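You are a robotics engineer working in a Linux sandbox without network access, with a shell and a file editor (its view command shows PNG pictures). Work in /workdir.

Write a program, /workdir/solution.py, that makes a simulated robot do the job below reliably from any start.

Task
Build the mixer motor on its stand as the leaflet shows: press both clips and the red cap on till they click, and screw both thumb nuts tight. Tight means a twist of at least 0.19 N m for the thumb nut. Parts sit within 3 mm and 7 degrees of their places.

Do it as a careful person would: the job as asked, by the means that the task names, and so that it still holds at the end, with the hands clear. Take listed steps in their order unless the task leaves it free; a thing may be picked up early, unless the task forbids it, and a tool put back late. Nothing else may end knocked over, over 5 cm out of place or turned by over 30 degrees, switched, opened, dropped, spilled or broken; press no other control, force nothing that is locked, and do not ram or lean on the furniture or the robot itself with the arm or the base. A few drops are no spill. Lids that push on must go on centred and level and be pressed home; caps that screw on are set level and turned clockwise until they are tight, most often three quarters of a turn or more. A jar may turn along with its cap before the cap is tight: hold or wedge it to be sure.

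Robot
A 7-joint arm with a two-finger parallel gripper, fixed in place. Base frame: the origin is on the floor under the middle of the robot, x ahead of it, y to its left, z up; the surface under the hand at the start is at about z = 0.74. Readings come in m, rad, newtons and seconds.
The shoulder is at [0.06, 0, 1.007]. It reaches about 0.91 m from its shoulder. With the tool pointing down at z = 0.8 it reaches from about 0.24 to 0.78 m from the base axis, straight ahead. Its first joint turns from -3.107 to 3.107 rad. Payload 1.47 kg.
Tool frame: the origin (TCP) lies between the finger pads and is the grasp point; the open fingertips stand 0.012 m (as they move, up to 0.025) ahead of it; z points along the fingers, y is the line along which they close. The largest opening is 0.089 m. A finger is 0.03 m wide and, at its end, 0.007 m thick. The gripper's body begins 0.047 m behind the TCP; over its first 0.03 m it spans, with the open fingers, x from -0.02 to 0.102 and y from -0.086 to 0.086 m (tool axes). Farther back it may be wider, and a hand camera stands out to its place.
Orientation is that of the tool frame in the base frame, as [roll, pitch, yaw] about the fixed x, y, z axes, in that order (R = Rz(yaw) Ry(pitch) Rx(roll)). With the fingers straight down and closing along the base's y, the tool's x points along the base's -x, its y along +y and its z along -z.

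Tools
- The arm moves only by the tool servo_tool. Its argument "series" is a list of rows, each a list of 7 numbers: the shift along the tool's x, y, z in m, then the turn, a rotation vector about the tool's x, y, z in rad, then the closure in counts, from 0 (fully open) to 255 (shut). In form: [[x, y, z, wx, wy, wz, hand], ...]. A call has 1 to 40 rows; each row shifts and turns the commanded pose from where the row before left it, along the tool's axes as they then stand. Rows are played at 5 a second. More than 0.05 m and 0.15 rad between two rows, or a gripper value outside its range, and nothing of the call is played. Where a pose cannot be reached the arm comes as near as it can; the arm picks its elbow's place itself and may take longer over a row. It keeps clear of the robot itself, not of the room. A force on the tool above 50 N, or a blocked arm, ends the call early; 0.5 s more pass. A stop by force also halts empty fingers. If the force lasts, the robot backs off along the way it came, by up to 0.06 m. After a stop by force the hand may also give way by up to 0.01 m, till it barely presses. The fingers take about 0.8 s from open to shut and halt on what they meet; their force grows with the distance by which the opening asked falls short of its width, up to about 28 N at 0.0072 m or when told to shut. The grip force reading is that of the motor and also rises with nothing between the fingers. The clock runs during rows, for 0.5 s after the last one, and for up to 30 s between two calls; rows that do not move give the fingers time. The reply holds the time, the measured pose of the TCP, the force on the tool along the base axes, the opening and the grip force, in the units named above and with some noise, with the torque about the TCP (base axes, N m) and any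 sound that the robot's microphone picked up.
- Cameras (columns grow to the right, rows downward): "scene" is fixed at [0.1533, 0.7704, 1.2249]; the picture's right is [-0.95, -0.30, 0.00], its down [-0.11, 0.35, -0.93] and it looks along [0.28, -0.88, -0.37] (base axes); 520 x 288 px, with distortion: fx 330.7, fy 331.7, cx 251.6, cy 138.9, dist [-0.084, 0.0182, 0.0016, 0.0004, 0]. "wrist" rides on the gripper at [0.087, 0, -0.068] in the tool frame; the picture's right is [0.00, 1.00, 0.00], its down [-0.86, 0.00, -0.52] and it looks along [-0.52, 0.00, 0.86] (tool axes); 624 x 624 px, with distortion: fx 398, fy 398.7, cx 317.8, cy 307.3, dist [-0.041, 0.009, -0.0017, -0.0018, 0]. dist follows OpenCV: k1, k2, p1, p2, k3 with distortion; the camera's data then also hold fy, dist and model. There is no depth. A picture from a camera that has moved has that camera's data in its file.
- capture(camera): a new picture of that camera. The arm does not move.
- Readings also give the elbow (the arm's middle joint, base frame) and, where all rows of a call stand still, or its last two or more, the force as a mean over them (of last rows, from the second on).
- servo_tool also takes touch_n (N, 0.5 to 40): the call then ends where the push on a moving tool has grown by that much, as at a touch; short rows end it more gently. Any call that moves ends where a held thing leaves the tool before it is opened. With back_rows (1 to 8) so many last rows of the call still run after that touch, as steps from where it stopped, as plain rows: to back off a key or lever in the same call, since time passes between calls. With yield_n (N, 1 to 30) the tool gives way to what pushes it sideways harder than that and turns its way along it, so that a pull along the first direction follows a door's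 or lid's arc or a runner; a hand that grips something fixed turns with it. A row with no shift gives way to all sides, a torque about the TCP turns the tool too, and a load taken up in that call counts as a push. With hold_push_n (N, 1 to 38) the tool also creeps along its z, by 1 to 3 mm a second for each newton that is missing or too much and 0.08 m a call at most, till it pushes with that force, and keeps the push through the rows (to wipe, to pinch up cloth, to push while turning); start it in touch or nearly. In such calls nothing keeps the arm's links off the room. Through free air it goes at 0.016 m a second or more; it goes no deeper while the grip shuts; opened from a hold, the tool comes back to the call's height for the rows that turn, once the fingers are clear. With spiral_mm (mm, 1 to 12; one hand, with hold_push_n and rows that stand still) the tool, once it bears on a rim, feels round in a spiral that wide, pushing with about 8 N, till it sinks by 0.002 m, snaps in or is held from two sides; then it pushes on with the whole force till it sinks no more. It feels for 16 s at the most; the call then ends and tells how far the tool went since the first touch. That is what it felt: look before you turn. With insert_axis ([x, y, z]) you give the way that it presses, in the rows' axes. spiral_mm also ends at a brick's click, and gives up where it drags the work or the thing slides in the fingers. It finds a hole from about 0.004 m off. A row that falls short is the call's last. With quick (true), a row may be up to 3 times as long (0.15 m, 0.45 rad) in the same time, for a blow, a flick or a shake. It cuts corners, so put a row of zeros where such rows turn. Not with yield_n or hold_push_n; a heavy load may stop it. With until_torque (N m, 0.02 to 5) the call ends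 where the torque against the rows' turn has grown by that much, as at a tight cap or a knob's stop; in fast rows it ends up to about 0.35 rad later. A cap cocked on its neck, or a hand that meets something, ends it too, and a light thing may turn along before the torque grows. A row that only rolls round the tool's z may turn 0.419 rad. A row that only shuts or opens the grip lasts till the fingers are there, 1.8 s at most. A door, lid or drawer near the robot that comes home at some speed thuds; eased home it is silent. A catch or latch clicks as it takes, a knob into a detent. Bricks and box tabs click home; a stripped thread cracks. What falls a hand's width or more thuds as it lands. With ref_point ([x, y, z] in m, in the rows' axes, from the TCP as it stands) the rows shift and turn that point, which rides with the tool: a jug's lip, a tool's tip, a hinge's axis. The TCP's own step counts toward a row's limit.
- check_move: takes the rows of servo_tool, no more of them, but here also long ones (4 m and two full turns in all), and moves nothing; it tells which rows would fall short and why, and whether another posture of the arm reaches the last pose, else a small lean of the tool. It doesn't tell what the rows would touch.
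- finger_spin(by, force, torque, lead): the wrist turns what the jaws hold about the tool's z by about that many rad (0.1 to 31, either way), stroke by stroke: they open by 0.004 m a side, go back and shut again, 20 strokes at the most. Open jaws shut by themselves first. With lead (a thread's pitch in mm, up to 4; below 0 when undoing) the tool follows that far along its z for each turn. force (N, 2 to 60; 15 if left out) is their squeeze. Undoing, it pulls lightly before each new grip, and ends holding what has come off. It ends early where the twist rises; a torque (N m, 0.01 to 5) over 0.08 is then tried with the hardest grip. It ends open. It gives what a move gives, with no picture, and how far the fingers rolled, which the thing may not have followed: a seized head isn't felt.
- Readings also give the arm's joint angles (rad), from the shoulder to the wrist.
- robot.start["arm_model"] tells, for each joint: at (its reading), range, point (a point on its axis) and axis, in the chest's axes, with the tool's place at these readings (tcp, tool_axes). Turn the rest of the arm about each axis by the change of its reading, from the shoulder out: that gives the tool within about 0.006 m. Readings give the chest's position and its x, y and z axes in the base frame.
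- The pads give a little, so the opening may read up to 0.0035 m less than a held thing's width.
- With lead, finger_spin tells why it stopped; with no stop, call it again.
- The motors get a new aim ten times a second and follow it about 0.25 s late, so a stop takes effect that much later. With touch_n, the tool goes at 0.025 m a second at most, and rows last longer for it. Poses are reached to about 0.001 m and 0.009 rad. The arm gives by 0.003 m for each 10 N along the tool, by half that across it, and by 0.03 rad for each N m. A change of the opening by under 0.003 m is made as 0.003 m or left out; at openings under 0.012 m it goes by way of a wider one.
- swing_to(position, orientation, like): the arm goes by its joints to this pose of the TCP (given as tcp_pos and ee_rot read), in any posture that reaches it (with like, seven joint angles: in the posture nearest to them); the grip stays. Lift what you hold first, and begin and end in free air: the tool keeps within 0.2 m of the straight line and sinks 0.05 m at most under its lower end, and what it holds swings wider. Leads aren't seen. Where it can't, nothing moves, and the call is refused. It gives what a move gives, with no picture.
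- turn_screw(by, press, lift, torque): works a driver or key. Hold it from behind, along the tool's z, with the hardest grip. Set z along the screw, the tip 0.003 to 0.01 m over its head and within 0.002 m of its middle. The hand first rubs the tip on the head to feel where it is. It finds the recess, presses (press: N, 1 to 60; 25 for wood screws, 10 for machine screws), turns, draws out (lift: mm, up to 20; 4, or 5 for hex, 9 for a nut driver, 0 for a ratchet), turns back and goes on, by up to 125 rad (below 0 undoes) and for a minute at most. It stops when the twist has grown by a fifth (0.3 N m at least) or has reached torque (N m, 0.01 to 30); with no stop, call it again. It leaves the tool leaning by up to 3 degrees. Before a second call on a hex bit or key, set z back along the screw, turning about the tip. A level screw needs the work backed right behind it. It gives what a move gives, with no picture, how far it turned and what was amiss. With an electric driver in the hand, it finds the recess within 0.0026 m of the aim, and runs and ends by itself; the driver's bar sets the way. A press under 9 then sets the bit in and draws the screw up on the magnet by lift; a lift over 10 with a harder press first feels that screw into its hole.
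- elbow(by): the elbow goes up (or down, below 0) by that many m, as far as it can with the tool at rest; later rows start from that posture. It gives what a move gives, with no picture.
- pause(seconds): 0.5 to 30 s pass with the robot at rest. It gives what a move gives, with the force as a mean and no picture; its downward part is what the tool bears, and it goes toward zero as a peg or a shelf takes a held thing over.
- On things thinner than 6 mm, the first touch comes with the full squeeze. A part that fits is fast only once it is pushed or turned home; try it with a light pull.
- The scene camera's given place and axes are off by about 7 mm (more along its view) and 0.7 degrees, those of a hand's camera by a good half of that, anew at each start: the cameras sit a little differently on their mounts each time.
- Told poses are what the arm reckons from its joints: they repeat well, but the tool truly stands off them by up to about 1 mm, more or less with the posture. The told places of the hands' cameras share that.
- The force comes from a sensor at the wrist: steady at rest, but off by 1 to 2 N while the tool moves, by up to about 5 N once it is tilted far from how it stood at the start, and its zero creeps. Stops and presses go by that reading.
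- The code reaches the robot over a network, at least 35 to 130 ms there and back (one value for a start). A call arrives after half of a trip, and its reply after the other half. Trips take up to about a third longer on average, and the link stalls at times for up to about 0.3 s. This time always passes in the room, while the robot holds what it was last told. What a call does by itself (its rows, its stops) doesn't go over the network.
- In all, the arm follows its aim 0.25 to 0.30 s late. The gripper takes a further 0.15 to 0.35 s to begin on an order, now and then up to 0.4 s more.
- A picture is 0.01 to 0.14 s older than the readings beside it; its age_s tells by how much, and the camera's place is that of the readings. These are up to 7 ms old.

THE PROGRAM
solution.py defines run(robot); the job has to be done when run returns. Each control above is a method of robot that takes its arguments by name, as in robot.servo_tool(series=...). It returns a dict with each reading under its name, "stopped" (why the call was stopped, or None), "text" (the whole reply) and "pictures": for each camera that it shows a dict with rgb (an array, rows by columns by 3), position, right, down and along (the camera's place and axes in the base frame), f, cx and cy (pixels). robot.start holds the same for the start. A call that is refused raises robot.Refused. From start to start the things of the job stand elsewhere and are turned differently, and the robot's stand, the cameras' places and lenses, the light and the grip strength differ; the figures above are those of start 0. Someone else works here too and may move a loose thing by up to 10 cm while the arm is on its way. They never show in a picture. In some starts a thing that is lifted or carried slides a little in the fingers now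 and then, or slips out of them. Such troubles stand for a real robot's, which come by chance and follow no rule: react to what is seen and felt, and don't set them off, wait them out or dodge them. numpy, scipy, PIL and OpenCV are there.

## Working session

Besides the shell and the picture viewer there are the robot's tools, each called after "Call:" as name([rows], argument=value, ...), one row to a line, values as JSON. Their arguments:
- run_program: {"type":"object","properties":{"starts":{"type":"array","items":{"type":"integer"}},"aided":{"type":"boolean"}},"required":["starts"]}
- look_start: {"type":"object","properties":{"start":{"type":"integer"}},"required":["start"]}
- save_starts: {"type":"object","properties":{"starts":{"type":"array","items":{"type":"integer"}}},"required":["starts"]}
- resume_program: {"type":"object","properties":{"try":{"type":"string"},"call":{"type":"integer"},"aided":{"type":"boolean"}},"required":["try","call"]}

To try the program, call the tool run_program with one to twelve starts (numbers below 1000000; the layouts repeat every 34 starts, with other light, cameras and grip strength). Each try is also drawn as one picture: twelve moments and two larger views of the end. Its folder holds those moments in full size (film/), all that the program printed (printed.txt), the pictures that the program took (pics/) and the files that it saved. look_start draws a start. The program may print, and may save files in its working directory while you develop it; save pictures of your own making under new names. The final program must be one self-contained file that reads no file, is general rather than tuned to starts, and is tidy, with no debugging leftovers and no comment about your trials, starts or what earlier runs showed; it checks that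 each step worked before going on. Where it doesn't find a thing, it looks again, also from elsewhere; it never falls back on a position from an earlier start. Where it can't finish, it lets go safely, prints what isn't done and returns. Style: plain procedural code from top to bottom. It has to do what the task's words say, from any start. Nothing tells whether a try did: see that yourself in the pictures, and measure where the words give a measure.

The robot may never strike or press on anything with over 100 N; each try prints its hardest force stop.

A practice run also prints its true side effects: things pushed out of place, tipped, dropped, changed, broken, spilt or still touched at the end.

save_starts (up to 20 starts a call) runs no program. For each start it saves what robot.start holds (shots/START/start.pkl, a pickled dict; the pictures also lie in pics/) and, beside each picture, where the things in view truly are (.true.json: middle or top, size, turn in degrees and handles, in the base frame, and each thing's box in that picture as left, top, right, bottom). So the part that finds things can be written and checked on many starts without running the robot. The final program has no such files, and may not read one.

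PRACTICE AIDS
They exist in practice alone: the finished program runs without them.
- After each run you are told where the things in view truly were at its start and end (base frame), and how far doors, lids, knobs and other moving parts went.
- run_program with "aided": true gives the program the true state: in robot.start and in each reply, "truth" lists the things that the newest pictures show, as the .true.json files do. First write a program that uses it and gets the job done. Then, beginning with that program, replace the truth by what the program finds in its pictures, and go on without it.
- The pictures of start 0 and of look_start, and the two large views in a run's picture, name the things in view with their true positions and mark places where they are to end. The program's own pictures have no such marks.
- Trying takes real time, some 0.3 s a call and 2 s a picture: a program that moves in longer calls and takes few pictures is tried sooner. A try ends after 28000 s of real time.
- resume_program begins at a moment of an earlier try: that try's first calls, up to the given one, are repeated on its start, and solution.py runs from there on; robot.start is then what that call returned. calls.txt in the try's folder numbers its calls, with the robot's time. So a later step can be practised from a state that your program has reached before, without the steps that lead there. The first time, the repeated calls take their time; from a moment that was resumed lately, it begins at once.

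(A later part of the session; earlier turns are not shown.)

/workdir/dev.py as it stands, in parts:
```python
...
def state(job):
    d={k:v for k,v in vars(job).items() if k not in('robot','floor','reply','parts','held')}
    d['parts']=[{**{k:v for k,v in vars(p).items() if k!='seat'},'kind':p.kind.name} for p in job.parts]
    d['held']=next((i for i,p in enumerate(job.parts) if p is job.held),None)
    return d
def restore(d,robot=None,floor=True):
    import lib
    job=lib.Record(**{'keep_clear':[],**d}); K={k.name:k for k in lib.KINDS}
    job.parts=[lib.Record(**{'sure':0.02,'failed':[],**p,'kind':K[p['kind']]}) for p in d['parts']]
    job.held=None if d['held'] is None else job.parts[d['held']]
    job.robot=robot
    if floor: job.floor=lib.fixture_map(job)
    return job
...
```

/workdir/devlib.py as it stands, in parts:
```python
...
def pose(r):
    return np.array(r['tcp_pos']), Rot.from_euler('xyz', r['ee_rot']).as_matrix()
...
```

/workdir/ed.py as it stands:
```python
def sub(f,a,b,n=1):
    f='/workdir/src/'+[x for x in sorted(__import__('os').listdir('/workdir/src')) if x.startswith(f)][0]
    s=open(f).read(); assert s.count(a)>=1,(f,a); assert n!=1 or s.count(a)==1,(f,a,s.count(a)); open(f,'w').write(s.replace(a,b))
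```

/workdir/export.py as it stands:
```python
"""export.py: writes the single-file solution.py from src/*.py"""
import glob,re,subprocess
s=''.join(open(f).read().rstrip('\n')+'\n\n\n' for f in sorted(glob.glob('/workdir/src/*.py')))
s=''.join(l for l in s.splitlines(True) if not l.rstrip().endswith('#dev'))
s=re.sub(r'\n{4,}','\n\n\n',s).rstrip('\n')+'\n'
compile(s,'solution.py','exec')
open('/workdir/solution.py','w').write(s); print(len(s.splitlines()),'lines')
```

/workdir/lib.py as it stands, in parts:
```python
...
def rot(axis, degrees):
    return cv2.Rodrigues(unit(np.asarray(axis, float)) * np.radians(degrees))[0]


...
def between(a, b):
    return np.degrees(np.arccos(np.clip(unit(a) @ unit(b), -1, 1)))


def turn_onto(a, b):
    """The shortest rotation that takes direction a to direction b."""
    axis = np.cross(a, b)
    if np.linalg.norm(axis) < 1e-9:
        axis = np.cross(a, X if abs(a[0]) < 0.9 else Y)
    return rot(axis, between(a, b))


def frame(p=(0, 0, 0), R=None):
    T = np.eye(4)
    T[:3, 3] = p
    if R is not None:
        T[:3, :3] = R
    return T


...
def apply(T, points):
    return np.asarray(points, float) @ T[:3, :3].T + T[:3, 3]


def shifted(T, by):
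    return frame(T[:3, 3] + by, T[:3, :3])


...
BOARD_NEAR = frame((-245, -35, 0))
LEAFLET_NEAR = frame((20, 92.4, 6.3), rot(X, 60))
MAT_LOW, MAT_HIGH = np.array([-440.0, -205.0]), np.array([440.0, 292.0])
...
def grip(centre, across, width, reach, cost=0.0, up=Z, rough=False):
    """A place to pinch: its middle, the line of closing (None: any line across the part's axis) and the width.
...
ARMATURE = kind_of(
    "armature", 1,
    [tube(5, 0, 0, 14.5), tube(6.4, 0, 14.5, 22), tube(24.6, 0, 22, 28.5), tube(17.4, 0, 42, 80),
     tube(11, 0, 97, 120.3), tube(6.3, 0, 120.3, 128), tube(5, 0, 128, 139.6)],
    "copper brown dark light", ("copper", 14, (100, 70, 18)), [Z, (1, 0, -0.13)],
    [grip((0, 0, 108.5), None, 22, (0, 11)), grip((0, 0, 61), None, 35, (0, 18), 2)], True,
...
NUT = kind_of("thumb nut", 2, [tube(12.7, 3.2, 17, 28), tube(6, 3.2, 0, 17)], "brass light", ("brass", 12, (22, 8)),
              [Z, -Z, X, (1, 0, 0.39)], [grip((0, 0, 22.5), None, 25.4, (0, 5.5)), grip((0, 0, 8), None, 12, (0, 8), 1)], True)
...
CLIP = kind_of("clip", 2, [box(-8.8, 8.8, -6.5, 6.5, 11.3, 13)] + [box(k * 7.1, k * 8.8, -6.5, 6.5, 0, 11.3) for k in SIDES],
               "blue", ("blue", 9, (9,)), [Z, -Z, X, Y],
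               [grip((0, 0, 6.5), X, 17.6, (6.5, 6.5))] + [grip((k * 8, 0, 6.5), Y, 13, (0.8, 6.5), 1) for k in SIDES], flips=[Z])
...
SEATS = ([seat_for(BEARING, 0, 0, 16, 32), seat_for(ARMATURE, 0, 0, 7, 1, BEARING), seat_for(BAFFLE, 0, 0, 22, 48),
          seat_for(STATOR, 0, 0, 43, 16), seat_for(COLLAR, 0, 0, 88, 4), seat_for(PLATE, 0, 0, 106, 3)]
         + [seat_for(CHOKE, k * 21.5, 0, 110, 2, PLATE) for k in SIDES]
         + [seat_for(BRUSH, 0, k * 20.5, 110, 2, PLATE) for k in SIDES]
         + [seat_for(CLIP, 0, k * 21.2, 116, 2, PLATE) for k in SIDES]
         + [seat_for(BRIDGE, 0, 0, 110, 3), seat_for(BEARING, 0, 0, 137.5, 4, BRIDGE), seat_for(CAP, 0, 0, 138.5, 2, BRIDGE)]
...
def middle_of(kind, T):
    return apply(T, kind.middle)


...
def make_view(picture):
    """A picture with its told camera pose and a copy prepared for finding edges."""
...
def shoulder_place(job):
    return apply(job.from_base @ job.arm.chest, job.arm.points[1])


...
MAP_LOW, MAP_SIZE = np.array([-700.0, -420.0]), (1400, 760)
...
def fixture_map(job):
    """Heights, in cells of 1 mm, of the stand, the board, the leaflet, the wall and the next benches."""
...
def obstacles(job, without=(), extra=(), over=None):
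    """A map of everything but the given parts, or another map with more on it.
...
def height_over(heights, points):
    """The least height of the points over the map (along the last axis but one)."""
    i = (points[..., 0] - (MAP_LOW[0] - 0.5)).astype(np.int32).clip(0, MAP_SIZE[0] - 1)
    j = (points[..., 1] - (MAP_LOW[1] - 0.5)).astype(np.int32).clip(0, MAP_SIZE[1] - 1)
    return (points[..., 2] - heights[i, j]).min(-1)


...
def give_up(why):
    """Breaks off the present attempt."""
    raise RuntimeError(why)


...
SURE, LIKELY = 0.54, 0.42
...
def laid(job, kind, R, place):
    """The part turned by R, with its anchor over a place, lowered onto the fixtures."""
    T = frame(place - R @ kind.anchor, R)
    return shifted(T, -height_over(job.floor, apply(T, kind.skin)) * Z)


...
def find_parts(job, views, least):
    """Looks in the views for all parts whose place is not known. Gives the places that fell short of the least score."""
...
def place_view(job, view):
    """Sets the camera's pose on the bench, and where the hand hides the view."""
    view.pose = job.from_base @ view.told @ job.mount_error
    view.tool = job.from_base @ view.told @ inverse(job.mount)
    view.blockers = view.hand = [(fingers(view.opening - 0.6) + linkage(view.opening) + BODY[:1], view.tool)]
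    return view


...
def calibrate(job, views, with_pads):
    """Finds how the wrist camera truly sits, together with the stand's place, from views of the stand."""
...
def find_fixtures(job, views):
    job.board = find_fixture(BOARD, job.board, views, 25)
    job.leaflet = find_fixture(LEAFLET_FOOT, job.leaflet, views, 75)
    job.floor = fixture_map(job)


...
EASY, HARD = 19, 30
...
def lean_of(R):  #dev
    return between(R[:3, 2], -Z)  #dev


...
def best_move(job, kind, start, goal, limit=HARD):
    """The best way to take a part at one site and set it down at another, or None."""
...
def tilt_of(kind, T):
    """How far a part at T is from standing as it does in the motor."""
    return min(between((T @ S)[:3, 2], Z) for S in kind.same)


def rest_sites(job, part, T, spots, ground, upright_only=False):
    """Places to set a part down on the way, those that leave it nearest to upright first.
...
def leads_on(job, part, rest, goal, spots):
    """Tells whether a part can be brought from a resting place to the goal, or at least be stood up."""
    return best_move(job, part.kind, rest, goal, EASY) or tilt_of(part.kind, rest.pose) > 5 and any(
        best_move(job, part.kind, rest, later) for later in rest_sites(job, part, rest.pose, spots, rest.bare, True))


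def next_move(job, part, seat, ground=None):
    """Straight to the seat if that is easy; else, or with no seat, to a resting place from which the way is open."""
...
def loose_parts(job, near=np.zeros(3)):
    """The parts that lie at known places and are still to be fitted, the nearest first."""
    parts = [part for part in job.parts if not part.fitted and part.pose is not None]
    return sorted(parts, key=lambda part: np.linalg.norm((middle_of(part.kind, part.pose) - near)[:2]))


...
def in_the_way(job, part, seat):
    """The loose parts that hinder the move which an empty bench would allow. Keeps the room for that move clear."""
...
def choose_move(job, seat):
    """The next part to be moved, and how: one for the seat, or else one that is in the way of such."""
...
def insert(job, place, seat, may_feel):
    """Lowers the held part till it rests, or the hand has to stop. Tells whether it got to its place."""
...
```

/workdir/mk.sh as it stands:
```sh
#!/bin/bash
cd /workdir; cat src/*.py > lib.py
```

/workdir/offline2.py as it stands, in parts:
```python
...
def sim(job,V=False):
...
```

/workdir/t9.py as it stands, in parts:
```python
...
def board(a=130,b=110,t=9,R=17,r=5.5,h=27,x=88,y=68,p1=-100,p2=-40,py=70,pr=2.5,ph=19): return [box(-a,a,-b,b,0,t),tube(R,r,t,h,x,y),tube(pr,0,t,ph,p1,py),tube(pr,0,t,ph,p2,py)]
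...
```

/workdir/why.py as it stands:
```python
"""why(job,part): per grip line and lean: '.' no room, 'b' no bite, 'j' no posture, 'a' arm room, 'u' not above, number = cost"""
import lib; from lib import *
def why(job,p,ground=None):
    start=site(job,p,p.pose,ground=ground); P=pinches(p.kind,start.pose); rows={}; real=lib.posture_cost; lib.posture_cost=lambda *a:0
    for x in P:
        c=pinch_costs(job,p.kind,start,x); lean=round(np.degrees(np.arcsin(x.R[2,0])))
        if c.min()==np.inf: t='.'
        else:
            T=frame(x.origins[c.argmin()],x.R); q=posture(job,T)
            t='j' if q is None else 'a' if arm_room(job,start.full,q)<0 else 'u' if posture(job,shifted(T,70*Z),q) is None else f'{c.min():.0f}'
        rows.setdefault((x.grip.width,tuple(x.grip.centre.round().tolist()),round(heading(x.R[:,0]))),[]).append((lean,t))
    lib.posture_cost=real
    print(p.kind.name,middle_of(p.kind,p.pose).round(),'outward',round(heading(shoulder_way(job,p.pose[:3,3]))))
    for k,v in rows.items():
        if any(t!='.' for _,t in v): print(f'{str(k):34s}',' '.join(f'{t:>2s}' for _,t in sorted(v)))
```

```bash
cd /workdir && cat > t81.py <<'E'
import sys,pickle,dev,lib,time,json,glob
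from lib import *
from why import why
np.set_printoptions(suppress=True,precision=2,linewidth=200)
n,d=pickle.load(open('runs/041_start1049/cp_0.pkl','rb')); job=dev.restore(d)
def load(f):
    p=json.load(open(f[:-3]+'json')); p['rgb']=cv2.imread(f)[...,::-1]; v=make_view(p); v.opening=88.8; return place_view(job,v)
F=sorted(glob.glob('runs/040_start1049/pics/*_wrist.png'))
views=[load(f) for f in F[1:12]]
job.robot=Record(n=0)
for p in job.parts: p.pose=None
calibrate(job,views,True); job.board,job.leaflet=BOARD_NEAR,LEAFLET_NEAR
find_fixtures(job,views); find_parts(job,views,SURE-.06); print(job.leaflet[:3,3])
def both(job,part):
    last = max(i for i, seat in enumerate(SEATS) if seat.kind is part.kind)
    done = [p for p in job.parts if p is part or all(seat.kind is not p.kind for seat in SEATS[last + 1:])]
    ground = obstacles(job, done, [(seat.kind.model.solids, seat.pose) for seat in SEATS[:last]])
    return [m and (round(m.cost,1),round(m.taking,1),m.grip.width) for m in (next_move(job, part, SEATS[last], ground),next_move(job, part, None))]
p=next(p for p in loose_parts(job) if p.kind is NUT); print(middle_of(NUT,p.pose),p.pose[:3,2],both(job,p)); why(job,p)
pickle.dump((0,dev.state(job)),open('tmp/cp_1049.pkl','wb'))
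E
OMP_NUM_THREADS=1 python t81.py
```

```text
[0 34s] find red cap [0.8] [[-165.0, -48.0, 16.0]]
[0 34s] find brush plate [0.72] [[36.0, -108.0, 7.0]]
[0 34s] find armature [0.59] [[-357.0, 9.0, 80.0]]
[0 34s] find air baffle [0.78] [[192.0, -101.0, 16.0]]
[0 34s] find stator [0.71] [[117.0, 25.0, 27.0]]
[0 34s] find collar [0.36 0.76] [[211.0, 6.0, 9.0]]
[0 34s] find bridge [0.73] [[373.0, 51.0, 17.0]]
[0 34s] find thumb nut [0.73 0.82] [[29.0, 87.0, 20.0], [-357.0, -136.0, 24.0]]
[0 34s] find bearing [0.41 0.82 0.4  0.72] [[-187.0, 52.0, 23.0], [-54.0, -100.0, 5.0], [-419.0, -66.0, 4.0]]
[0 34s] find clip [0.77 0.69] [[-190.0, 52.0, 17.0], [-410.0, -138.0, 6.0]]
[0 34s] find brush [0.73 0.69] [[-69.0, -173.0, 8.0], [-207.0, 196.0, 8.0]]
[0 34s] find choke [0.71 0.74] [[-238.0, -167.0, 11.0], [-283.0, -139.0, 19.0]]
[ 32.82 100.33   6.6 ]
[29.35 86.53 19.74] [ 0.01  0.5  -0.86] [None, None]
thumb nut [29. 87. 20.] outward 69
(25.4, (0.0, 0.0, 22.0), -106)      6
(12, (0.0, 0.0, 8.0), -106)         3
(26.6, (-9.0, 0.0, 5.0), -106)      .  .  .  .  .  3  2  5  .  .  .  .  .  .  .  .  .
(27.3, (-10.0, 0.0, 5.0), -121)     .  .  .  .  .  .  .  9  .  .  .  .  .  .  .  .  .
(27.3, (-10.0, 0.0, 5.0), 59)       .  .  .  .  .  .  . 10  .  .  .  .  .  .  .  .  .
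(27.3, (-10.0, -0.0, 5.0), -61)     .  .  .  .  .  6  6  8  .  .  .  .  .  .  .  .  .
(27.6, (-10.0, 0.0, 5.0), 44)       .  .  .  .  .  .  . 13  .  .  .  .  .  .  .  .  .
(27.6, (-10.0, 0.0, 5.0), -46)      .  .  .  .  . 15 15  .  .  .  .  .  .  .  .  .  .
(27.6, (-10.0, 0.0, 5.0), 134)      .  .  .  .  .  .  . 11  .  .  .  .  .  .  .  .  .
```

```bash
cd /workdir && python - <<'E'
import sys; sys.path.insert(0,'/workdir')
from ed import sub
sub('60',"+ (30 if steady else -60)","+ (45 if steady else -60)")
E
./mk.sh; OMP_NUM_THREADS=1 python t81.py | grep '^\[29'; cat offline2.py; ls runs/*/cp_0.pkl | wc -l
```

```text
[29.35 86.53 19.74] [ 0.01  0.5  -0.86] [None, (np.float64(7.3), np.float64(5.4), 12)]
"""whole planning with perfect perception, incl. pre-clear"""
from offline import *
import lib
def sim(job,V=False):
    out=[]; t0=time.process_time()
    def shift(job,p,m):
        done=m.goal.seat is not None
        if V or not done or m.cost>14: out.append(f'{SH.get(p.kind.name,p.kind.name)}'+('' if done else '>rest')+f'({m.cost:.0f} w{m.grip.width:.0f}{"R" if m.grip.rough else ""} L{lean_of(m.pick):.0f}>{lean_of(m.place):.0f}'+(f' t{tilt_of(p.kind,p.pose):.0f}>{tilt_of(p.kind,m.end):.0f}' if tilt_of(p.kind,p.pose)>5 else '')+')')
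        p.pose=m.end; job.aim=m.place; p.fitted=done
    lib.shift_part=shift; job.lost_at=[]; job.keep_clear=[]; job.patience=9; lib.lose=lambda j,p,w: give_up(w)
    for n,seat in enumerate(SEATS):
        job.keep_clear=[]
        if fitted_count(job)>n: continue
        if n<2:
            for _ in range(12):
                if clear_stand(job,seat): break
            out.append('|')
        for _ in range(6):
            if fitted_count(job)==n and not missing(job,seat.kind):
                try: shift(job,*choose_move(job,seat))
                except RuntimeError as e: break
        if fitted_count(job)==n:
            P=[p for p in job.parts if p.kind is seat.kind and not p.fitted and p.pose is not None]
            if P: p=P[0]; out.append(f'FAIL {p.kind.name} at {middle_of(p.kind,p.pose).round()} t{tilt_of(p.kind,p.pose):.0f}')
            else: p=Record(kind=seat.kind,moves=0,doubts=0,failed=[]); job.parts.append(p)
            p.pose=seat.pose; p.fitted=True
    return ' '.join(out)+f' [{time.process_time()-t0:.0f}s]'
def one(s):
    if s.isdigit(): job=make(int(s))
    else:
        import dev; job=dev.restore(pickle.load(open(s,'rb'))[1]); [setattr(p,'moves',0) for p in job.parts]
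    return f'{s}: '+sim(job,V)
if __name__=='__main__':
    from multiprocessing import Pool
    for o in Pool(2).imap(one,[a for a in sys.argv[1:] if a!='-v'] or map(str,range(34))): print(o,flush=True)
152
```

```bash
cd /workdir && python - <<'E'
import cv2,numpy as np,glob
ims=[]
for s in range(1044,1056):
    F=sorted(glob.glob(f'runs/040_start{s}/pics/*_wrist.png'))
    im=cv2.imread(F[-2]); im=cv2.resize(im,(320,320),interpolation=cv2.INTER_AREA); cv2.putText(im,str(s),(4,16),0,0.55,(0,255,255),2); ims.append(im)
cv2.imwrite('tmp/see.png',np.vstack([np.hstack(ims[i:i+4]) for i in range(0,12,4)]))
E
```

```text
(no output)
```

View /workdir/tmp/see.png

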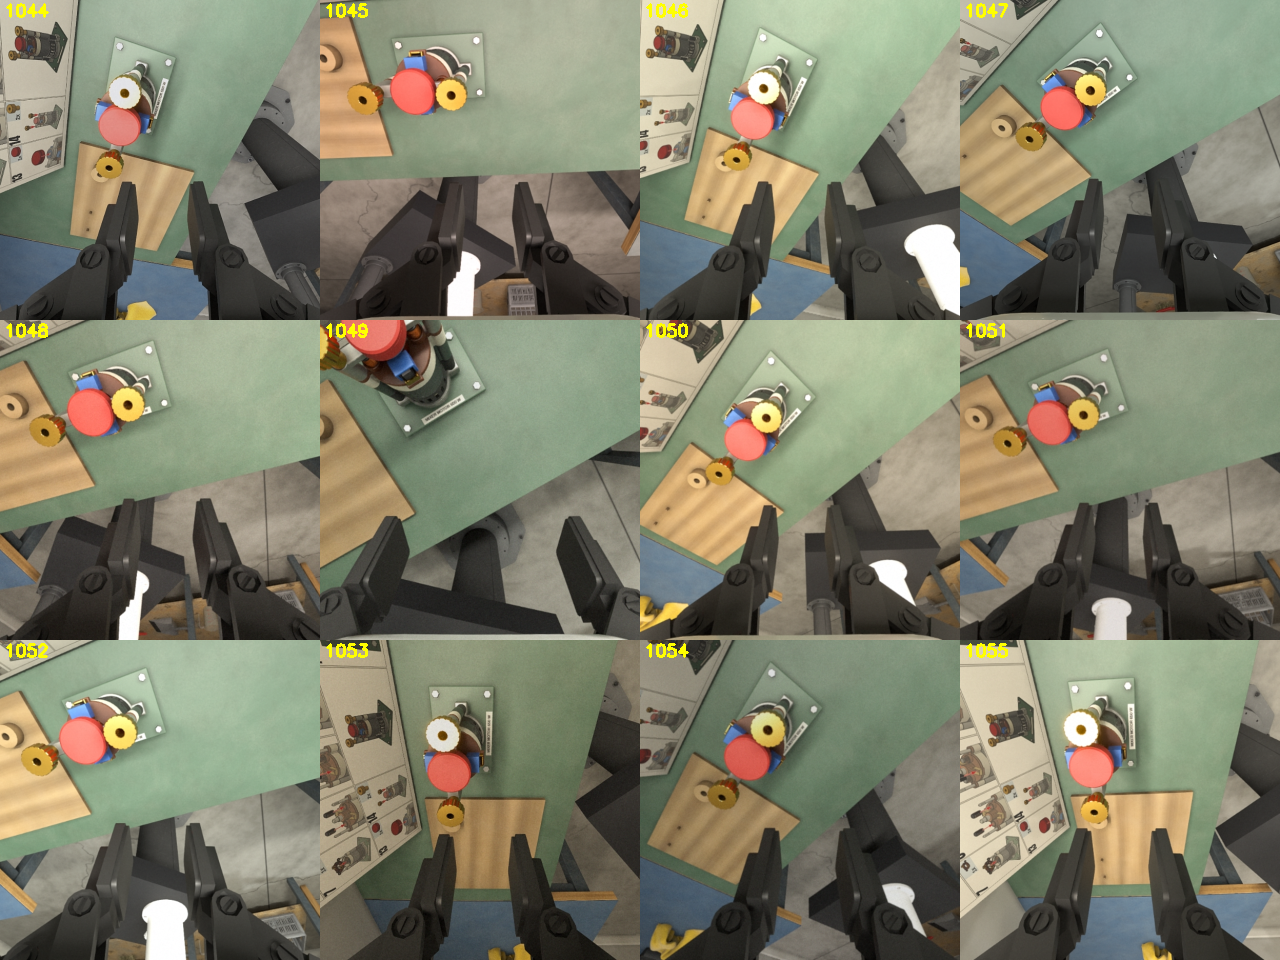

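```bash
cd /workdir && cat > mc.py <<'E'
"""whole planning from perturbed survey checkpoints, one per layout"""
import sys,glob,re,pickle,dev,lib,time
from lib import *
import offline2
def latest():
    L={}
    for f in sorted(glob.glob('runs/*/cp_0.pkl')):
        r,s=map(int,re.findall(r'runs/(\d+)_start(\d+)',f)[0])
        if r>=26 and r not in (38,39):
            d=pickle.load(open(f,'rb'))[1]
            if all(p['pose'] is not None for p in d['parts']): L.setdefault(s%34,[]).append(f)
    return L
def one(a):
    lay,f,seed=a; rng=np.random.default_rng(seed*100+lay)
    job=dev.restore(pickle.load(open(f,'rb'))[1],floor=False); job.leaflet=shifted(job.leaflet,rng.normal(0,.5,3)*(1,1,.3)); job.board=shifted(job.board,rng.normal(0,.5,3)*(1,1,0)); job.floor=fixture_map(job)
    for p in job.parts:
        p.moves=0; c=middle_of(p.kind,p.pose)
        flat=any(between(p.pose[:3,:3]@S[:3,:3]@u,Z)<1 for u in p.kind.rests for S in p.kind.same) or (p.kind.round and abs(p.pose[2,2])<0.02)
        w=rng.normal(0,1.2,3)*((0,0,1) if flat else (1,1,1))
        p.pose=shifted(frame(c,Rotation.from_rotvec(np.radians(w)).as_matrix())@frame(-c)@p.pose,rng.normal(0,.5,3)*(1,1,.6))
    return f'L{lay} s{seed} {f[5:-9]}: '+offline2.sim(job)
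if __name__=='__main__':
    from multiprocessing import Pool
    L=latest(); seeds=[int(x) for x in sys.argv[1].split(',')]; lays=[int(x) for x in sys.argv[2:]] or sorted(L); print(len(L),flush=True)
    for o in Pool(2).imap(one,[(l,L[l][-1-(s%len(L[l]))],s) for s in seeds for l in lays]): print(o,flush=True)
E
OMP_NUM_THREADS=1 timeout 570 python mc.py 0 > tmp/mc0.txt 2>&1; cat tmp/mc0.txt | cut -c1-420
```

```text
33
L0 s0 035_start272: nut>rest(16 w12 L40>50 t180>90) | bearing(18 w26 L50>50) | clip>rest(3 w13 L0>0 t90>90) clip>rest(14 w13 L55>35 t90>0) nut>rest(7 w25 L10>11 t90>69) nut>rest(7 w25 L35>34 t69>0) [38s]
L1 s0 035_start273: | bearing(19 w26 L50>50) | brush>rest(16 w17 L60>30 t90>0) [17s]
L2 s0 035_start274: | bearing(18 w26 L50>50) | brush>rest(6 w17 L25>25) [19s]
L3 s0 035_start275: | bearing(19 w26 L50>50) | nut>rest(4 w25 L20>20) nut>rest(3 w25 L20>20) [27s]
L4 s0 035_start276: | bearing(17 w26 L20>17) | [31s]
L5 s0 035_start277: brush>rest(4 w8 L0>0) | bearing(20 w26 L0>0) | clip>rest(30 w22R L55>55) [43s]
L6 s0 035_start278: | bearing(20 w26 L0>0) | clip>rest(13 w13 L50>40 t180>90) clip>rest(14 w13 L55>35 t90>0) nut>rest(4 w25 L20>20) [35s]
L7 s0 035_start279: | bearing(19 w26 L50>50) | clip>rest(8 w13 L0>0) nut>rest(7 w25 L0>21 t90>69) nut>rest(7 w25 L35>34 t69>0) [25s]
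L8 s0 035_start280: | bearing(18 w26 L20>20) | [19s]
L9 s0 035_start281: | bearing(18 w26 L50>50) | nut>rest(2 w25 L10>10) [23s]
L10 s0 037_start282: | bearing>rest(3 w26 L0>0) bearing(19 w26 L50>50) | clip>rest(14 w13 L50>40 t90>0) [27s]
L11 s0 037_start283: | bearing(15 w26 L0>29 t29>0) | bridge(18 w34 L50>50) [23s]
L12 s0 037_start284: brush>rest(9 w17 L0>0 t90>90) | bearing(20 w26 L0>0) | brush>rest(18 w17 L50>40 t90>0) clip>rest(20 w18 L50>40 t180>90) [48s]
L13 s0 037_start285: brush>rest(4 w17 L0>0) clip>rest(4 w13 L10>10) | bearing(19 w26 L50>50) | [19s]
L14 s0 037_start286: | bearing(18 w26 L50>50) | choke(16 w11 L55>35 t90>0) nut>rest(2 w25 L10>10) [21s]
L15 s0 037_start287: | bearing(18 w26 L45>45) | [19s]
L16 s0 033_start254: clip>rest(5 w13 L0>0) | bearing(18 w26 L20>20) | brush>rest(21 w17 L25>65 t90>0) [26s]
L18 s0 033_start256: | bearing(19 w26 L50>50) | nut>rest(15 w12 L60>30 t180>90) nut>rest(11 w25 L45>45 t90>0) [48s]
L19 s0 033_start257: brush>rest(10 w8 L0>0) | bearing>rest(4 w26 L10>10) bearing(19 w26 L50>50) | choke>rest(10 w11 L10>18 t90>90) choke(19 w11 L55>35 t90>0) nut>rest(13 w12 L35>55 t180>90) nut>rest(11 w25 L40>50 t90>0) [51s]
L20 s0 033_start258: | bearing(19 w26 L50>50) | nut>rest(4 w25 L10>10) [22s]
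L21 s0 037_start1041: nut>rest(12 w12 L12>55 t154>90) | bearing(19 w26 L50>50) | clip>rest(14 w13 L55>35 t180>90) clip>rest(14 w13 L55>35 t90>0) nut>rest(11 w25 L35>55 t90>0) [27s]
L22 s0 034_start260: | bearing(18 w26 L20>20) | bridge>rest(19 w14 L30>30) nut>rest(13 w12 L35>55 t180>90) nut>rest(11 w25 L40>50 t90>0) [37s]
L23 s0 037_start1043: | bearing(19 w26 L50>50) | brush>rest(24 w17 L25>65 t90>0) [22s]
L24 s0 034_start262: | bearing(23 w26 L20>6 t26>0) | nut>rest(3 w25 L20>20) [31s]
L25 s0 034_start263: nut>rest(3 w25 L0>0) clip>rest(5 w13 L10>10) | bearing>rest(4 w26 L11>8 t18>0) bearing>rest(2 w26 L0>0) bearing(19 w26 L50>50) | [55s]
L26 s0 034_start264: | bearing(20 w26 L0>0) | choke>rest(23 w11 L50>40 t90>0) brush>rest(7 w17 L35>8 t43>0) nut>rest(15 w12 L45>45 t179>90) nut>rest(11 w25 L45>45 t90>0) [72s]
L27 s0 034_start265: | bearing(19 w26 L50>50) | [20s]
L28 s0 035_start266: choke>rest(8 w11 L10>10) | bearing(19 w26 L45>45) | clip>rest(4 w13 L5>0) [24s]
L29 s0 041_start301: nut>rest(17 w27R L10>20 t151>180) | bearing(19 w26 L50>50) | brush>rest(8 w17 L20>20) nut>rest(16 w25 L60>30 t180>90) nut>rest(11 w25 L50>40 t90>0) [52s]
L30 s0 034_start268: choke>rest(5 w11 L0>0 t90>90) | bearing>rest(5 w26 L4>17 t17>0) bearing(19 w26 L50>50) | choke>rest(5 w11 L0>0 t90>90) choke(16 w11 L60>30 t90>0) clip>rest(16 w18 L30>60 t180>90) clip>rest(16 w18 L30>60 t90>0) [57s]
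L31 s0 034_start269: choke>rest(19 w11 L45>45 t90>0) | bearing(19 w26 L50>50) | choke>rest(16 w11 L45>45) brush>rest(14 w17 L35>35 t90>90) brush>rest(15 w17 L60>30 t90>0) [36s]
L32 s0 035_start270: | bearing(18 w26 L50>50) | choke>rest(7 w11 L10>10 t90>90) choke(16 w11 L60>30 t90>0) [27s]
L33 s0 034_start271: | bearing(19 w26 L50>50) | nut>rest(2 w25 L10>10) [15s]
```

```bash
cd /workdir && (OMP_NUM_THREADS=1 nohup python mc.py 1,2 > tmp/mc12.txt 2>&1 &); for r in $(ls -d runs/0[23]*_start* | awk -F_start '$2%34==5{print $0}'); do echo == $r; grep -h "PLAN clip\|Trying\|Not done\|END" $r/printed.txt | cut -c1-160; done; cat > t82.py <<'E'
import sys,pickle,dev,lib,time
from lib import *
from why import why
np.set_printoptions(suppress=True,precision=2,linewidth=200)
n,d=pickle.load(open(f'runs/035_start277/cp_10.pkl','rb')); job=dev.restore(d)
for p in loose_parts(job):
    print(p.kind.name,middle_of(p.kind,p.pose),tilt_of(p.kind,p.pose))
    if p.kind is CLIP: why(job,p)
print(shoulder_place(job),job.leaflet[:3,3],job.board[:3,3])
E
OMP_NUM_THREADS=1 python t82.py
```

```text
== runs/020_start5
Trying again: no way was found to take the bearing.
Trying again: no way was found to take the bearing.
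Trying again: no way was found to take the bearing.
[230 711s] END 0
== runs/026_start107
Trying again: the air baffle is no longer where it was.
[291 407s] PLAN clip 1.59 w 17.6 lean 0 0 lift 0.0 seat
[326 441s] PLAN clip 27.25 w 20.4 lean 50 50 lift 0.0 [-278.    -48.      9.79]
[357 496s] PLAN clip 1.6 w 17.6 lean 0 0 lift 0.0 seat
[526 994s] END 17
== runs/032_start1025
Trying again: the collar is no longer where it was.
== runs/035_start277
Trying again: the brush plate is no longer where it was.
Trying again: the brush plate has slipped.
[318 498s] PLAN clip 1.73 w 17.6 lean 0 0 lift 0.0 seat
[354 537s] PLAN clip 27.82 w 20.4 lean 55 55 lift 0.0 [-278.    -48.      9.84]
[381 589s] PLAN clip 1.61 w 17.6 lean 0 0 lift 0.0 seat
Trying again: the thumb nut has slipped.
Trying again: the thumb nut has slipped.
[624 1212s] END 17
red cap [-40.68 -59.51  10.26] 10.124332040757052
thumb nut [-78.64  52.15  13.91] 0.0
bridge [146.25  29.99  17.14] 1.2074182697257333e-06
clip [-267.02  -78.82   16.02] 0.0
clip [-267.  -79.   16.] outward 107
(17.6, (0.0, 0.0, 6.0), 126)        3  2  2  2  2  1  1  1  2  2  2  2  2  2  2  2  2
(17.6, (0.0, 0.0, 6.0), -54)        j  j  2  2  2  1  1  1  2  2  2  2  2  2  2  2  2
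(13, (-8.0, 0.0, 6.0), -144)        2  2  2  2  2  2  1  2  2  2  2  2  2  2  2  2  2
(13, (-8.0, 0.0, 6.0), 36)          4  2  2  2  2  2  1  2  2  2  2  2  2  2  2  2  2
(13, (8.0, 0.0, 6.0), -144)         2  2  2  2  2  2  1  2  2  2  2  2  2  2  2  2  a
(13, (8.0, 0.0, 6.0), 36)           .  4  2  2  2  2  1  2  2  2  2  2  2  2  2  2  2
(13.0, (-0.0, -0.0, 10.0), -144)    4  4  4  3  3  2  2  2  3  3  4  4  4  4  4  3  3
(13.0, (-0.0, -0.0, 10.0), 36)      .  5  4  3  3  2  2  2  3  3  4  4  4  4  4  3  3
(17.1, (-0.0, -0.0, 10.0), -129)    4  4  4  3  3  2  2  2  3  3  4  4  4  4  5  3  3
(17.1, (-0.0, -0.0, 10.0), 51)      .  6  4  3  3  2  2  2  3  3  4  4  4  4  5  3  3
(17.1, (-0.0, -0.0, 10.0), -159)    .  6  4  3  3  2  2  2  3  3  4  4  4  4  5  a  a
(17.1, (-0.0, -0.0, 10.0), 21)      4  4  4  3  3  2  2  2  3  3  4  4  4  4  5  3  3
(17.6, (-0.0, -0.0, 10.0), 126)     5  3  3  3  3  2  2  2  3  3  3  3  4  4  4  3  3
(17.6, (-0.0, -0.0, 10.0), -54)     j  j  3  3  3  2  2  2  3  3  3  3  4  4  4  3  3
(20.1, (-0.0, -0.0, 10.0), -114)    4  4  4  4  3  2  2  2  3  4  4  4  4  5  5  a  a
(20.1, (-0.0, -0.0, 10.0), 66)      4  4  4  4  3  2  2  2  3  4  4  4  4  5  5  4  4
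(20.1, (-0.0, -0.0, 10.0), -174)    .  6  4  4  3  2  2  2  3  4  4  4  4  5  5  4  4
(20.1, (-0.0, -0.0, 10.0), 6)       4  4  4  4  3  2  2  2  3  4  4  4  4  5  5  4  a
(20.4, (-0.0, -0.0, 10.0), -69)     j  j  j  u  u  u  2  2  3  3  3  4  4  4  4  3  3
(20.4, (-0.0, -0.0, 10.0), 111)     4  4  3  3  3  2  2  2  3  3  3  4  4  4  4  3  3
(20.4, (-0.0, -0.0, 10.0), 141)     4  4  3  3  3  2  2  2  3  3  3  4  4  4  4  3  3
(20.4, (-0.0, -0.0, 10.0), -39)     j  4  3  3  3  2  2  2  3  3  3  4  4  4  4  3  3
(21.6, (-0.0, -0.0, 10.0), -99)     j  j  4  4  3  2  2  2  3  4  4  4  4  5  5  4  a
(21.6, (-0.0, -0.0, 10.0), 81)      4  4  4  4  3  2  2  2  3  4  4  4  4  5  5  4  3
(21.6, (-0.0, -0.0, 10.0), 171)     4  4  4  4  3  2  2  2  3  4  4  4  4  5  5  4  3
(21.6, (-0.0, -0.0, 10.0), -9)      4  4  4  4  3  2  2  2  3  4  4  4  4  5  5  4  a
(21.7, (-0.0, -0.0, 10.0), -84)     j  j  j  3  3  2  2  2  3  3  4  4  4  4  5  3  3
(21.7, (-0.0, -0.0, 10.0), 96)      6  4  4  3  3  2  2  2  3  3  4  4  4  4  5  3  3
(21.7, (-0.0, -0.0, 10.0), 156)     4  4  4  3  3  2  2  2  3  3  4  4  4  4  5  3  3
(21.7, (-0.0, -0.0, 10.0), -24)     4  4  4  3  3  2  2  2  3  3  4  4  4  4  5  3  3
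clip [-227.58  254.71    6.46] 0.0
clip [-228.  255.    6.] outward 97
(20.4, (-0.0, -0.0, 10.0), 38)      .  .  .  .  .  .  .  .  .  .  .  .  .  .  8  5  5
(21.7, (-0.0, -0.0, 10.0), 53)      .  .  .  .  .  .  .  .  .  .  .  .  .  .  .  9  5
thumb nut [-407.7  -105.32   13.98] 0.0
bearing [-413.31 -167.86    3.93] 0.0
[-134.01 -512.29  266.84] [20.94 92.3   6.67] [-244.94  -34.56    0.84]
```

```bash
cd /workdir && cat > e90.py <<'E'
from ed import sub
sub('60',"EASY, HARD = 19, 30","EASY, HARD, LAST_RESORT = 19, 30, 50")
sub('60',"def next_move(job, part, seat, ground=None):","def next_move(job, part, seat, ground=None, limit=HARD):")
sub('60',"best = goal and best_move(job, kind, start, goal)\n","best = goal and best_move(job, kind, start, goal, limit)\n")
sub('60',"best.cost - 1 if best else HARD)","best.cost - 1 if best else limit)")
sub('60',"def in_the_way(job, part, seat):","def in_the_way(job, part, seat, limit):")
sub('60',"obstacles(job, loose_parts(job)))\n","obstacles(job, loose_parts(job)), limit)\n")
sub('60',"""    for part in wanted:
        move = next_move(job, part, seat)
        if move:
            return part, move
    for part in wanted:
        for other in in_the_way(job, part, seat):
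            move = next_move(job, other, None)
            if move:
                other.moves += 1
                return other, move
""","""    for limit in (HARD, LAST_RESORT):
        for part in wanted:
            move = next_move(job, part, seat, limit=limit)
            if move:
                return part, move
        for other in (other for part in wanted for other in in_the_way(job, part, seat, limit)):
            move = next_move(job, other, None, limit=limit)
            if move:
                other.moves += 1
                return other, move
""")
sub('60',"now = next_move(job, part, None)\n","now = next_move(job, part, None, limit=HARD if later else LAST_RESORT)\n")
E
python e90.py && ./mk.sh; sleep 500; cut -c1-330 tmp/mc12.txt | grep -n "FAIL\|(2[2-9] \|(3[0-9] " ; wc -l tmp/mc12.txt
```

```text
7:L5 s1 026_start107: brush>rest(4 w8 L0>0) | bearing(20 w26 L0>0) | clip>rest(28 w20R L55>55) [41s]
8:L6 s1 031_start210: | bearing(22 w26 L0>0) | clip>rest(13 w13 L50>40 t180>90) clip>rest(14 w13 L55>35 t90>0) nut>rest(3 w25 L20>20) [33s]
18:L16 s1 027_start152: clip>rest(6 w13 L0>0) | bearing(17 w26 L20>20) | brush>rest(25 w17 L25>65 t90>0) [23s]
37 tmp/mc12.txt
```

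```bash
cd /workdir && cat > mc2.py <<'E'
"""one part lying at a random place while the motor is built up to it: is there a plan?"""
import sys,pickle,dev,lib,time,glob,os
from lib import *
from mc import latest
def make(seed):
    rng=np.random.default_rng(seed); L=latest_; lay=sorted(L)[rng.integers(len(L))]; job=dev.restore(pickle.load(open(L[lay][-1],'rb'))[1]); n=int(rng.integers(17))
    job.robot=Record(n=0)
    for p in job.parts: p.moves=0
    for s in SEATS[:n]:
        p=next(p for p in job.parts if p.kind is s.kind and not p.fitted); p.fitted,p.pose=True,s.pose
    kind=SEATS[n].kind; P=[p for p in job.parts if p.kind is kind and not p.fitted]; part=P[0]
    job.parts=[p for p in job.parts if not any(p is q for q in P[1:]) and (p.fitted or p is part or np.linalg.norm(p.pose[:2,3])>130)]
    g=obstacles(job,[part])
    while True:
        xy=rng.normal(0,75,2) if seed%2 else rng.uniform(MAT_LOW+15,MAT_HIGH-15)
        if np.any(xy<MAT_LOW+15) or np.any(xy>MAT_HIGH-15): continue
        up=kind.rests[rng.integers(kind is ARMATURE,len(kind.rests))]; T=laid(job,kind,rot(Z,rng.uniform(0,360))@turn_onto(up,Z),np.r_[xy,0]); S=apply(T,kind.skin); low=S[S[:,2]<S[:,2].min()+.7]
        under=job.floor[tuple((low[:,:2]-MAP_LOW).round().astype(int).T)]
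        if S[:,2].min()<11 and height_over(g(0),S)>-.3 and np.ptp(under)<1 and abs(under.max()-S[:,2].min())<1: break
    part.pose=T; return job,part,n,lay
def one(seed):
    job,part,n,lay=make(seed); t=time.time(); head=f'{seed} L{lay} {part.kind.name} {middle_of(part.kind,part.pose).round().astype(int).tolist()} t{tilt_of(part.kind,part.pose):.0f} d{np.linalg.norm((part.pose[:3,3]-shoulder_place(job))[:2]):.0f}'
    lib.lose=lambda j,p,w: give_up(w); job.patience=9; job.keep_clear=[]; out=[]
    for _ in range(6):
        try: p,m=choose_move(job,SEATS[n])
        except RuntimeError: break
        out.append(f'{"" if p is part else p.kind.name}{m.cost:.0f}'); p.pose=m.end; job.aim=m.place
        if m.goal.seat: return f'ok {head} {out} {time.time()-t:.0f}s'
    return f'FAIL {head} {out} {time.time()-t:.0f}s'
latest_=latest()
if __name__=='__main__':
    from multiprocessing import Pool
    for o in Pool(2).imap_unordered(one,range(int(sys.argv[1]),int(sys.argv[2]))): print(o,flush=True)
E
sleep 420; cut -c1-330 tmp/mc12.txt | grep -n "FAIL\|(2[4-9] \|(3[0-9] " ; wc -l tmp/mc12.txt
```

```text
7:L5 s1 026_start107: brush>rest(4 w8 L0>0) | bearing(20 w26 L0>0) | clip>rest(28 w20R L55>55) [41s]
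18:L16 s1 027_start152: clip>rest(6 w13 L0>0) | bearing(17 w26 L20>20) | brush>rest(25 w17 L25>65 t90>0) [23s]
40:L5 s2 035_start277: brush>rest(4 w8 L0>0) | bearing(20 w26 L0>0) | clip>rest(29 w20R L55>55) [42s]
62 tmp/mc12.txt
```

```bash
cd /workdir && sleep 45; grep -c FAIL tmp/mc12.txt; wc -l tmp/mc12.txt; OMP_NUM_THREADS=1 timeout 520 python mc2.py 0 400 > tmp/mc2.txt 2>&1; grep -c '^ok' tmp/mc2.txt; grep -v '^ok' tmp/mc2.txt
```

```text
0
67 tmp/mc12.txt
201
FAIL 8 L24 brush plate [414, -41, 6] t180 d755 [] 9s
FAIL 22 L26 choke [415, 208, 5] t90 d932 [] 12s
FAIL 28 L22 red cap [327, 168, 20] t90 d807 [] 1s
FAIL 32 L29 air baffle [401, 262, 29] t90 d924 [] 6s
FAIL 31 L19 thumb nut [19, 59, 14] t180 d559 [] 33s
FAIL 39 L33 brush [26, 32, 14] t0 d508 [] 12s
FAIL 56 L12 bridge [-411, 268, 16] t180 d828 ['20', '9', '8', '8', '8', '8'] 13s
FAIL 77 L1 bearing [7, 67, 13] t90 d560 [] 12s
FAIL 84 L22 bridge [340, 160, 16] t180 d804 [] 23s
FAIL 65 L5 bearing [-57, 7, 19] t90 d525 ['7', '2', '1', '1', '1', '1'] 93s
FAIL 85 L24 bearing [-83, -70, 13] t90 d494 ['7', '2', '1', '1', '1', '1'] 34s
FAIL 87 L21 brush [-45, 62, 8] t90 d583 [] 14s
FAIL 112 L6 armature [322, 186, 19] t97 d850 [] 2s
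FAIL 116 L7 air baffle [320, 257, 29] t90 d834 [] 3s
FAIL 114 L5 bridge [124, 5, 13] t66 d566 ['9', '8', '8', '8', '8', '8'] 12s
FAIL 121 L8 clip [-43, 19, 12] t90 d415 [] 15s
FAIL 126 L9 bearing [375, -159, 13] t90 d649 ['2', '1', '1', '1', '1', '1'] 28s
FAIL 141 L12 bridge [133, -2, 16] t180 d576 ['19', '9', '8', '8', '8', '8'] 13s
FAIL 134 L26 thumb nut [4, 64, 14] t180 d606 [] 39s
FAIL 147 L1 thumb nut [32, 63, 13] t90 d552 [] 16s
FAIL 164 L19 armature [-306, 254, 19] t97 d727 [] 2s
FAIL 163 L14 bearing [28, 69, 4] t0 d585 [] 23s
FAIL 170 L27 bearing [390, 211, 4] t0 d906 [] 19s
FAIL 188 L14 armature [395, 130, 19] t97 d774 [] 2s
FAIL 189 L13 brush [9, 77, 8] t90 d622 [] 15s
FAIL 184 L11 bearing [-223, -7, 22] t90 d508 ['2', '1', '1', '1', '1', '1'] 35s
FAIL 191 L3 thumb nut [-34, 81, 14] t180 d566 [] 35s
FAIL 203 L10 bearing [-26, 71, 4] t0 d605 [] 23s
FAIL 195 L8 bearing [78, -4, 13] t90 d399 ['7', '1', '1', '1', '1', '1'] 63s
FAIL 212 L0 brush [-306, 275, 4] t90 d775 [] 14s
FAIL 219 L4 clip [-48, 66, 7] t180 d584 [] 17s
FAIL 233 L3 armature [2, 78, 19] t97 d539 [] 2s
FAIL 230 L20 bearing [361, 272, 13] t90 d914 [] 12s
```

```bash
cd /workdir; cat > t83.py <<'E'
from mc2 import *
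np.set_printoptions(suppress=True,precision=1,linewidth=200)
real=lib.leads_on
def spy(job,part,rest,goal,spots):
    r=real(job,part,rest,goal,spots); print('   leads_on',middle_of(part.kind,rest.pose),round(tilt_of(part.kind,rest.pose)),r if isinstance(r,(bool,np.bool_)) else r and ('seat',r.cost)); return r
lib.leads_on=spy
for seed in map(int,sys.argv[1:]):
    job,part,n,lay=make(seed); job.patience=9; job.keep_clear=[]; print('==',seed,part.kind.name)
    for _ in range(3):
        p,m=choose_move(job,SEATS[n]); print(round(m.cost,1),m.grip.width,round(lean_of(m.pick)),round(lean_of(m.place)),middle_of(p.kind,m.end),round(tilt_of(p.kind,m.end)),bool(m.goal.seat)); p.pose=m.end; job.aim=m.place
        if m.goal.seat: break
E
OMP_NUM_THREADS=1 python t83.py 114 141 | cut -c1-150 | uniq | head -70
```

```text
== 114 bridge
   leads_on [147.4 -43.9  13.2] 66 ('seat', np.float64(18.623732909700244))
8.8 14 0 0 [147.4 -43.9  13.2] 66 False
   leads_on [147.4 -43.9  13.2] 66 True
8.0 14 0 0 [147.4 -43.9  13.2] 66 False
   leads_on [147.4 -43.9  13.2] 66 True
8.0 14 0 0 [147.4 -43.9  13.2] 66 False
== 141 bridge
18.9 14 40 59 [149.6 -55.1  16. ] 81 False
   leads_on [147.4 -43.9  13.2] 66 ('seat', np.float64(18.703115428798206))
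9.2 14 10 6 [147.4 -43.9  13.2] 66 False
   leads_on [147.4 -43.9  13.2] 66 True
8.0 14 0 0 [147.4 -43.9  13.2] 66 False
```

```bash
cd /workdir && cat > e91.py <<'E'
from ed import sub
sub('60','''def leads_on(job, part, rest, goal, spots):
    """Tells whether a part can be brought from a resting place to the goal, or at least be stood up."""
    return best_move(job, part.kind, rest, goal, EASY) or tilt_of(part.kind, rest.pose) > 5 and any(
        best_move(job, part.kind, rest, later) for later in rest_sites(job, part, rest.pose, spots, rest.bare, True))
''','''def leads_on(job, part, rest, goal, spots, limit):
    """Tells whether a part can be brought from a resting place to the goal, or at least be stood up."""
    return best_move(job, part.kind, rest, goal, min(limit, EASY)) or tilt_of(part.kind, rest.pose) > 5 and any(
        best_move(job, part.kind, rest, later, limit) for later in rest_sites(job, part, rest.pose, spots, rest.bare, True))
''')
sub('60','''    """Straight to the seat if that is easy; else, or with no seat, to a resting place from which the way is open."""
''','''    """Straight to the seat if that is easy; else, or with no seat, to a resting place from which the way is open.

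    A resting place that leaves the part no nearer to upright has to make the next move clearly easier than it is now.
    """
''')
sub('60',"best = goal and best_move(job, kind, start, goal, limit)\n","best = direct = goal and best_move(job, kind, start, goal, limit)\n")
sub('60','''        if move and (not goal or not rest.steady or leads_on(job, part, rest, goal, spots[:2])):
            best = move
        elif move and not fallback and tilt_of(kind, rest.pose) < tilt_of(kind, part.pose) - 30:
''','''        rights = tilt_of(kind, rest.pose) < tilt_of(kind, part.pose) - 30
        to_beat = min([limit] + [other.cost - 3 for other in (direct, fallback) if other and not rights])
        if move and (not goal or not rest.steady or leads_on(job, part, rest, goal, spots[:2], to_beat)):
            best = move
        elif move and not fallback and rights:
''')
E
python e91.py && ./mk.sh && python - <<'E'
s=open('/workdir/mc2.py').read()
s=s.replace("range(int(sys.argv[1]),int(sys.argv[2]))","range(int(sys.argv[1]),int(sys.argv[2])) if len(sys.argv)==3 else map(int,sys.argv[1:])")
open('/workdir/mc2.py','w').write(s)
E
OMP_NUM_THREADS=1 python mc2.py 56 65 85 114 126 141 184 195; grep "^ok" tmp/mc2.txt | awk -F"'" 'NF>6' | head -30
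```

```text
ok 56 L12 bridge [-411, 268, 16] t180 d828 ['20', '9', '19'] 25s
ok 65 L5 bearing [-57, 7, 19] t90 d525 ['27'] 37s
ok 114 L5 bridge [124, 5, 13] t66 d566 ['9', '19'] 21s
ok 85 L24 bearing [-83, -70, 13] t90 d494 ['24'] 44s
ok 126 L9 bearing [375, -159, 13] t90 d649 ['22'] 35s
ok 141 L12 bridge [133, -2, 16] t180 d576 ['19', '9', '19'] 24s
ok 184 L11 bearing [-223, -7, 22] t90 d508 ['21'] 38s
ok 195 L8 bearing [78, -4, 13] t90 d399 ['7', '27'] 39s
ok 1 L15 brush [97, 76, 4] t90 d599 ['6', '17', '3'] 2s
ok 5 L23 bearing [-99, -19, 13] t90 d449 ['4', '19', '8'] 11s
ok 4 L24 thumb nut [316, 64, 14] t180 d770 ['16', '11', '2'] 12s
ok 7 L32 clip [8, -70, 7] t180 d451 ['16', '14', '2'] 1s
ok 10 L26 thumb nut [-248, 197, 13] t90 d713 ['7', '7', '2'] 1s
ok 11 L4 air baffle [56, -139, 29] t90 d405 ['9', '17', '6'] 3s
ok 20 L30 collar [165, 20, 30] t90 d607 ['8', '15', '2'] 2s
ok 23 L1 clip [62, 62, 9] t90 d581 ['14', '14', '2'] 3s
ok 25 L16 air baffle [-148, -104, 40] t90 d303 ['8', '16', '6'] 4s
ok 27 L0 clip [58, 72, 9] t90 d613 ['8', '14', '2'] 1s
ok 30 L3 collar [-60, -147, 30] t90 d374 ['9', '15', '2'] 2s
ok 29 L31 bearing [-125, -167, 13] t90 d446 ['3', '19', '19'] 16s
ok 37 L5 clip [-34, -99, 6] t90 d422 ['1', '17', '2'] 1s
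ok 54 L10 stator [16, -153, 29] t90 d426 ['9', '17', '3'] 1s
ok 53 L25 bearing [-60, 67, 13] t90 d583 ['10', '19', '18'] 13s
ok 57 L2 clip [27, -89, 7] t180 d447 ['14', '14', '2'] 2s
ok 62 L14 clip [362, 50, 7] t180 d687 ['14', '14', '2'] 2s
ok 69 L1 brush [78, 73, 4] t90 d595 ['17', '16', '3'] 3s
ok 71 L32 collar [-86, 41, 30] t90 d551 ['10', '15', '2'] 2s
ok 75 L22 stator [139, -11, 29] t90 d564 ['8', '17', '3'] 1s
ok 76 L19 bearing [413, 129, 13] t90 d842 ['7', '21', '8'] 10s
ok 88 L16 stator [-321, -109, 40] t90 d393 ['8', '17', '3'] 1s
ok 91 L25 collar [54, -98, 30] t90 d430 ['9', '15', '2'] 2s
ok 92 L14 clip [-361, -26, 16] t180 d587 ['18', '14', '2'] 2s
ok 93 L32 thumb nut [-55, -87, 14] t180 d426 ['15', '11', '2'] 9s
ok 101 L10 thumb nut [-130, -8, 23] t180 d508 ['15', '11', '2'] 9s
ok 111 L15 air baffle [183, 33, 29] t90 d631 ['8', '16', '6'] 4s
ok 115 L21 clip [-147, -54, 16] t180 d460 ['14', '14', '2'] 2s
ok 118 L12 thumb nut [372, -60, 11] t69 d667 ['2', '7', '2'] 2s
ok 123 L0 clip [89, -50, 9] t90 d512 ['4', '14', '2'] 1s
```

```bash
cd /workdir; OMP_NUM_THREADS=1 timeout 575 python mc.py 0 > tmp/mc0b.txt 2>&1; diff <(sed 's/ \[[0-9]*s\]//' tmp/mc0.txt) <(sed 's/ \[[0-9]*s\]//' tmp/mc0b.txt) | cut -c1-330; wc -l tmp/mc0b.txt
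```

```text
12c12
< L10 s0 037_start282: | bearing>rest(3 w26 L0>0) bearing(19 w26 L50>50) | clip>rest(14 w13 L50>40 t90>0)
---
> L10 s0 037_start282: | bearing(19 w26 L50>50) | clip>rest(14 w13 L50>40 t90>0)
20c20
< L19 s0 033_start257: brush>rest(10 w8 L0>0) | bearing>rest(4 w26 L10>10) bearing(19 w26 L50>50) | choke>rest(10 w11 L10>18 t90>90) choke(19 w11 L55>35 t90>0) nut>rest(13 w12 L35>55 t180>90) nut>rest(11 w25 L40>50 t90>0)
---
> L19 s0 033_start257: brush>rest(10 w8 L0>0) | bearing(19 w26 L50>50) | choke>rest(10 w11 L10>18 t90>90) choke(19 w11 L55>35 t90>0) nut>rest(13 w12 L35>55 t180>90) nut>rest(11 w25 L40>50 t90>0)
26c26
< L25 s0 034_start263: nut>rest(3 w25 L0>0) clip>rest(5 w13 L10>10) | bearing>rest(4 w26 L11>8 t18>0) bearing>rest(2 w26 L0>0) bearing(19 w26 L50>50) |
---
> L25 s0 034_start263: nut>rest(3 w25 L0>0) clip>rest(5 w13 L10>10) | bearing>rest(4 w26 L11>8 t18>0) bearing(20 w26 L50>50) |
34 tmp/mc0b.txt
```

```bash
cd /workdir && python export.py && python lint.py 130; grep -n '#dev\|say(' solution.py | head -3; cp solution.py tmp/solution_042.py; rm -rf tmp/src_042; cp -r src tmp/src_042; (OMP_NUM_THREADS=1 nohup python mc2.py 240 700 > tmp/mc2b.txt 2>&1 &)
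```

```text
2228 lines
2229 lines
```

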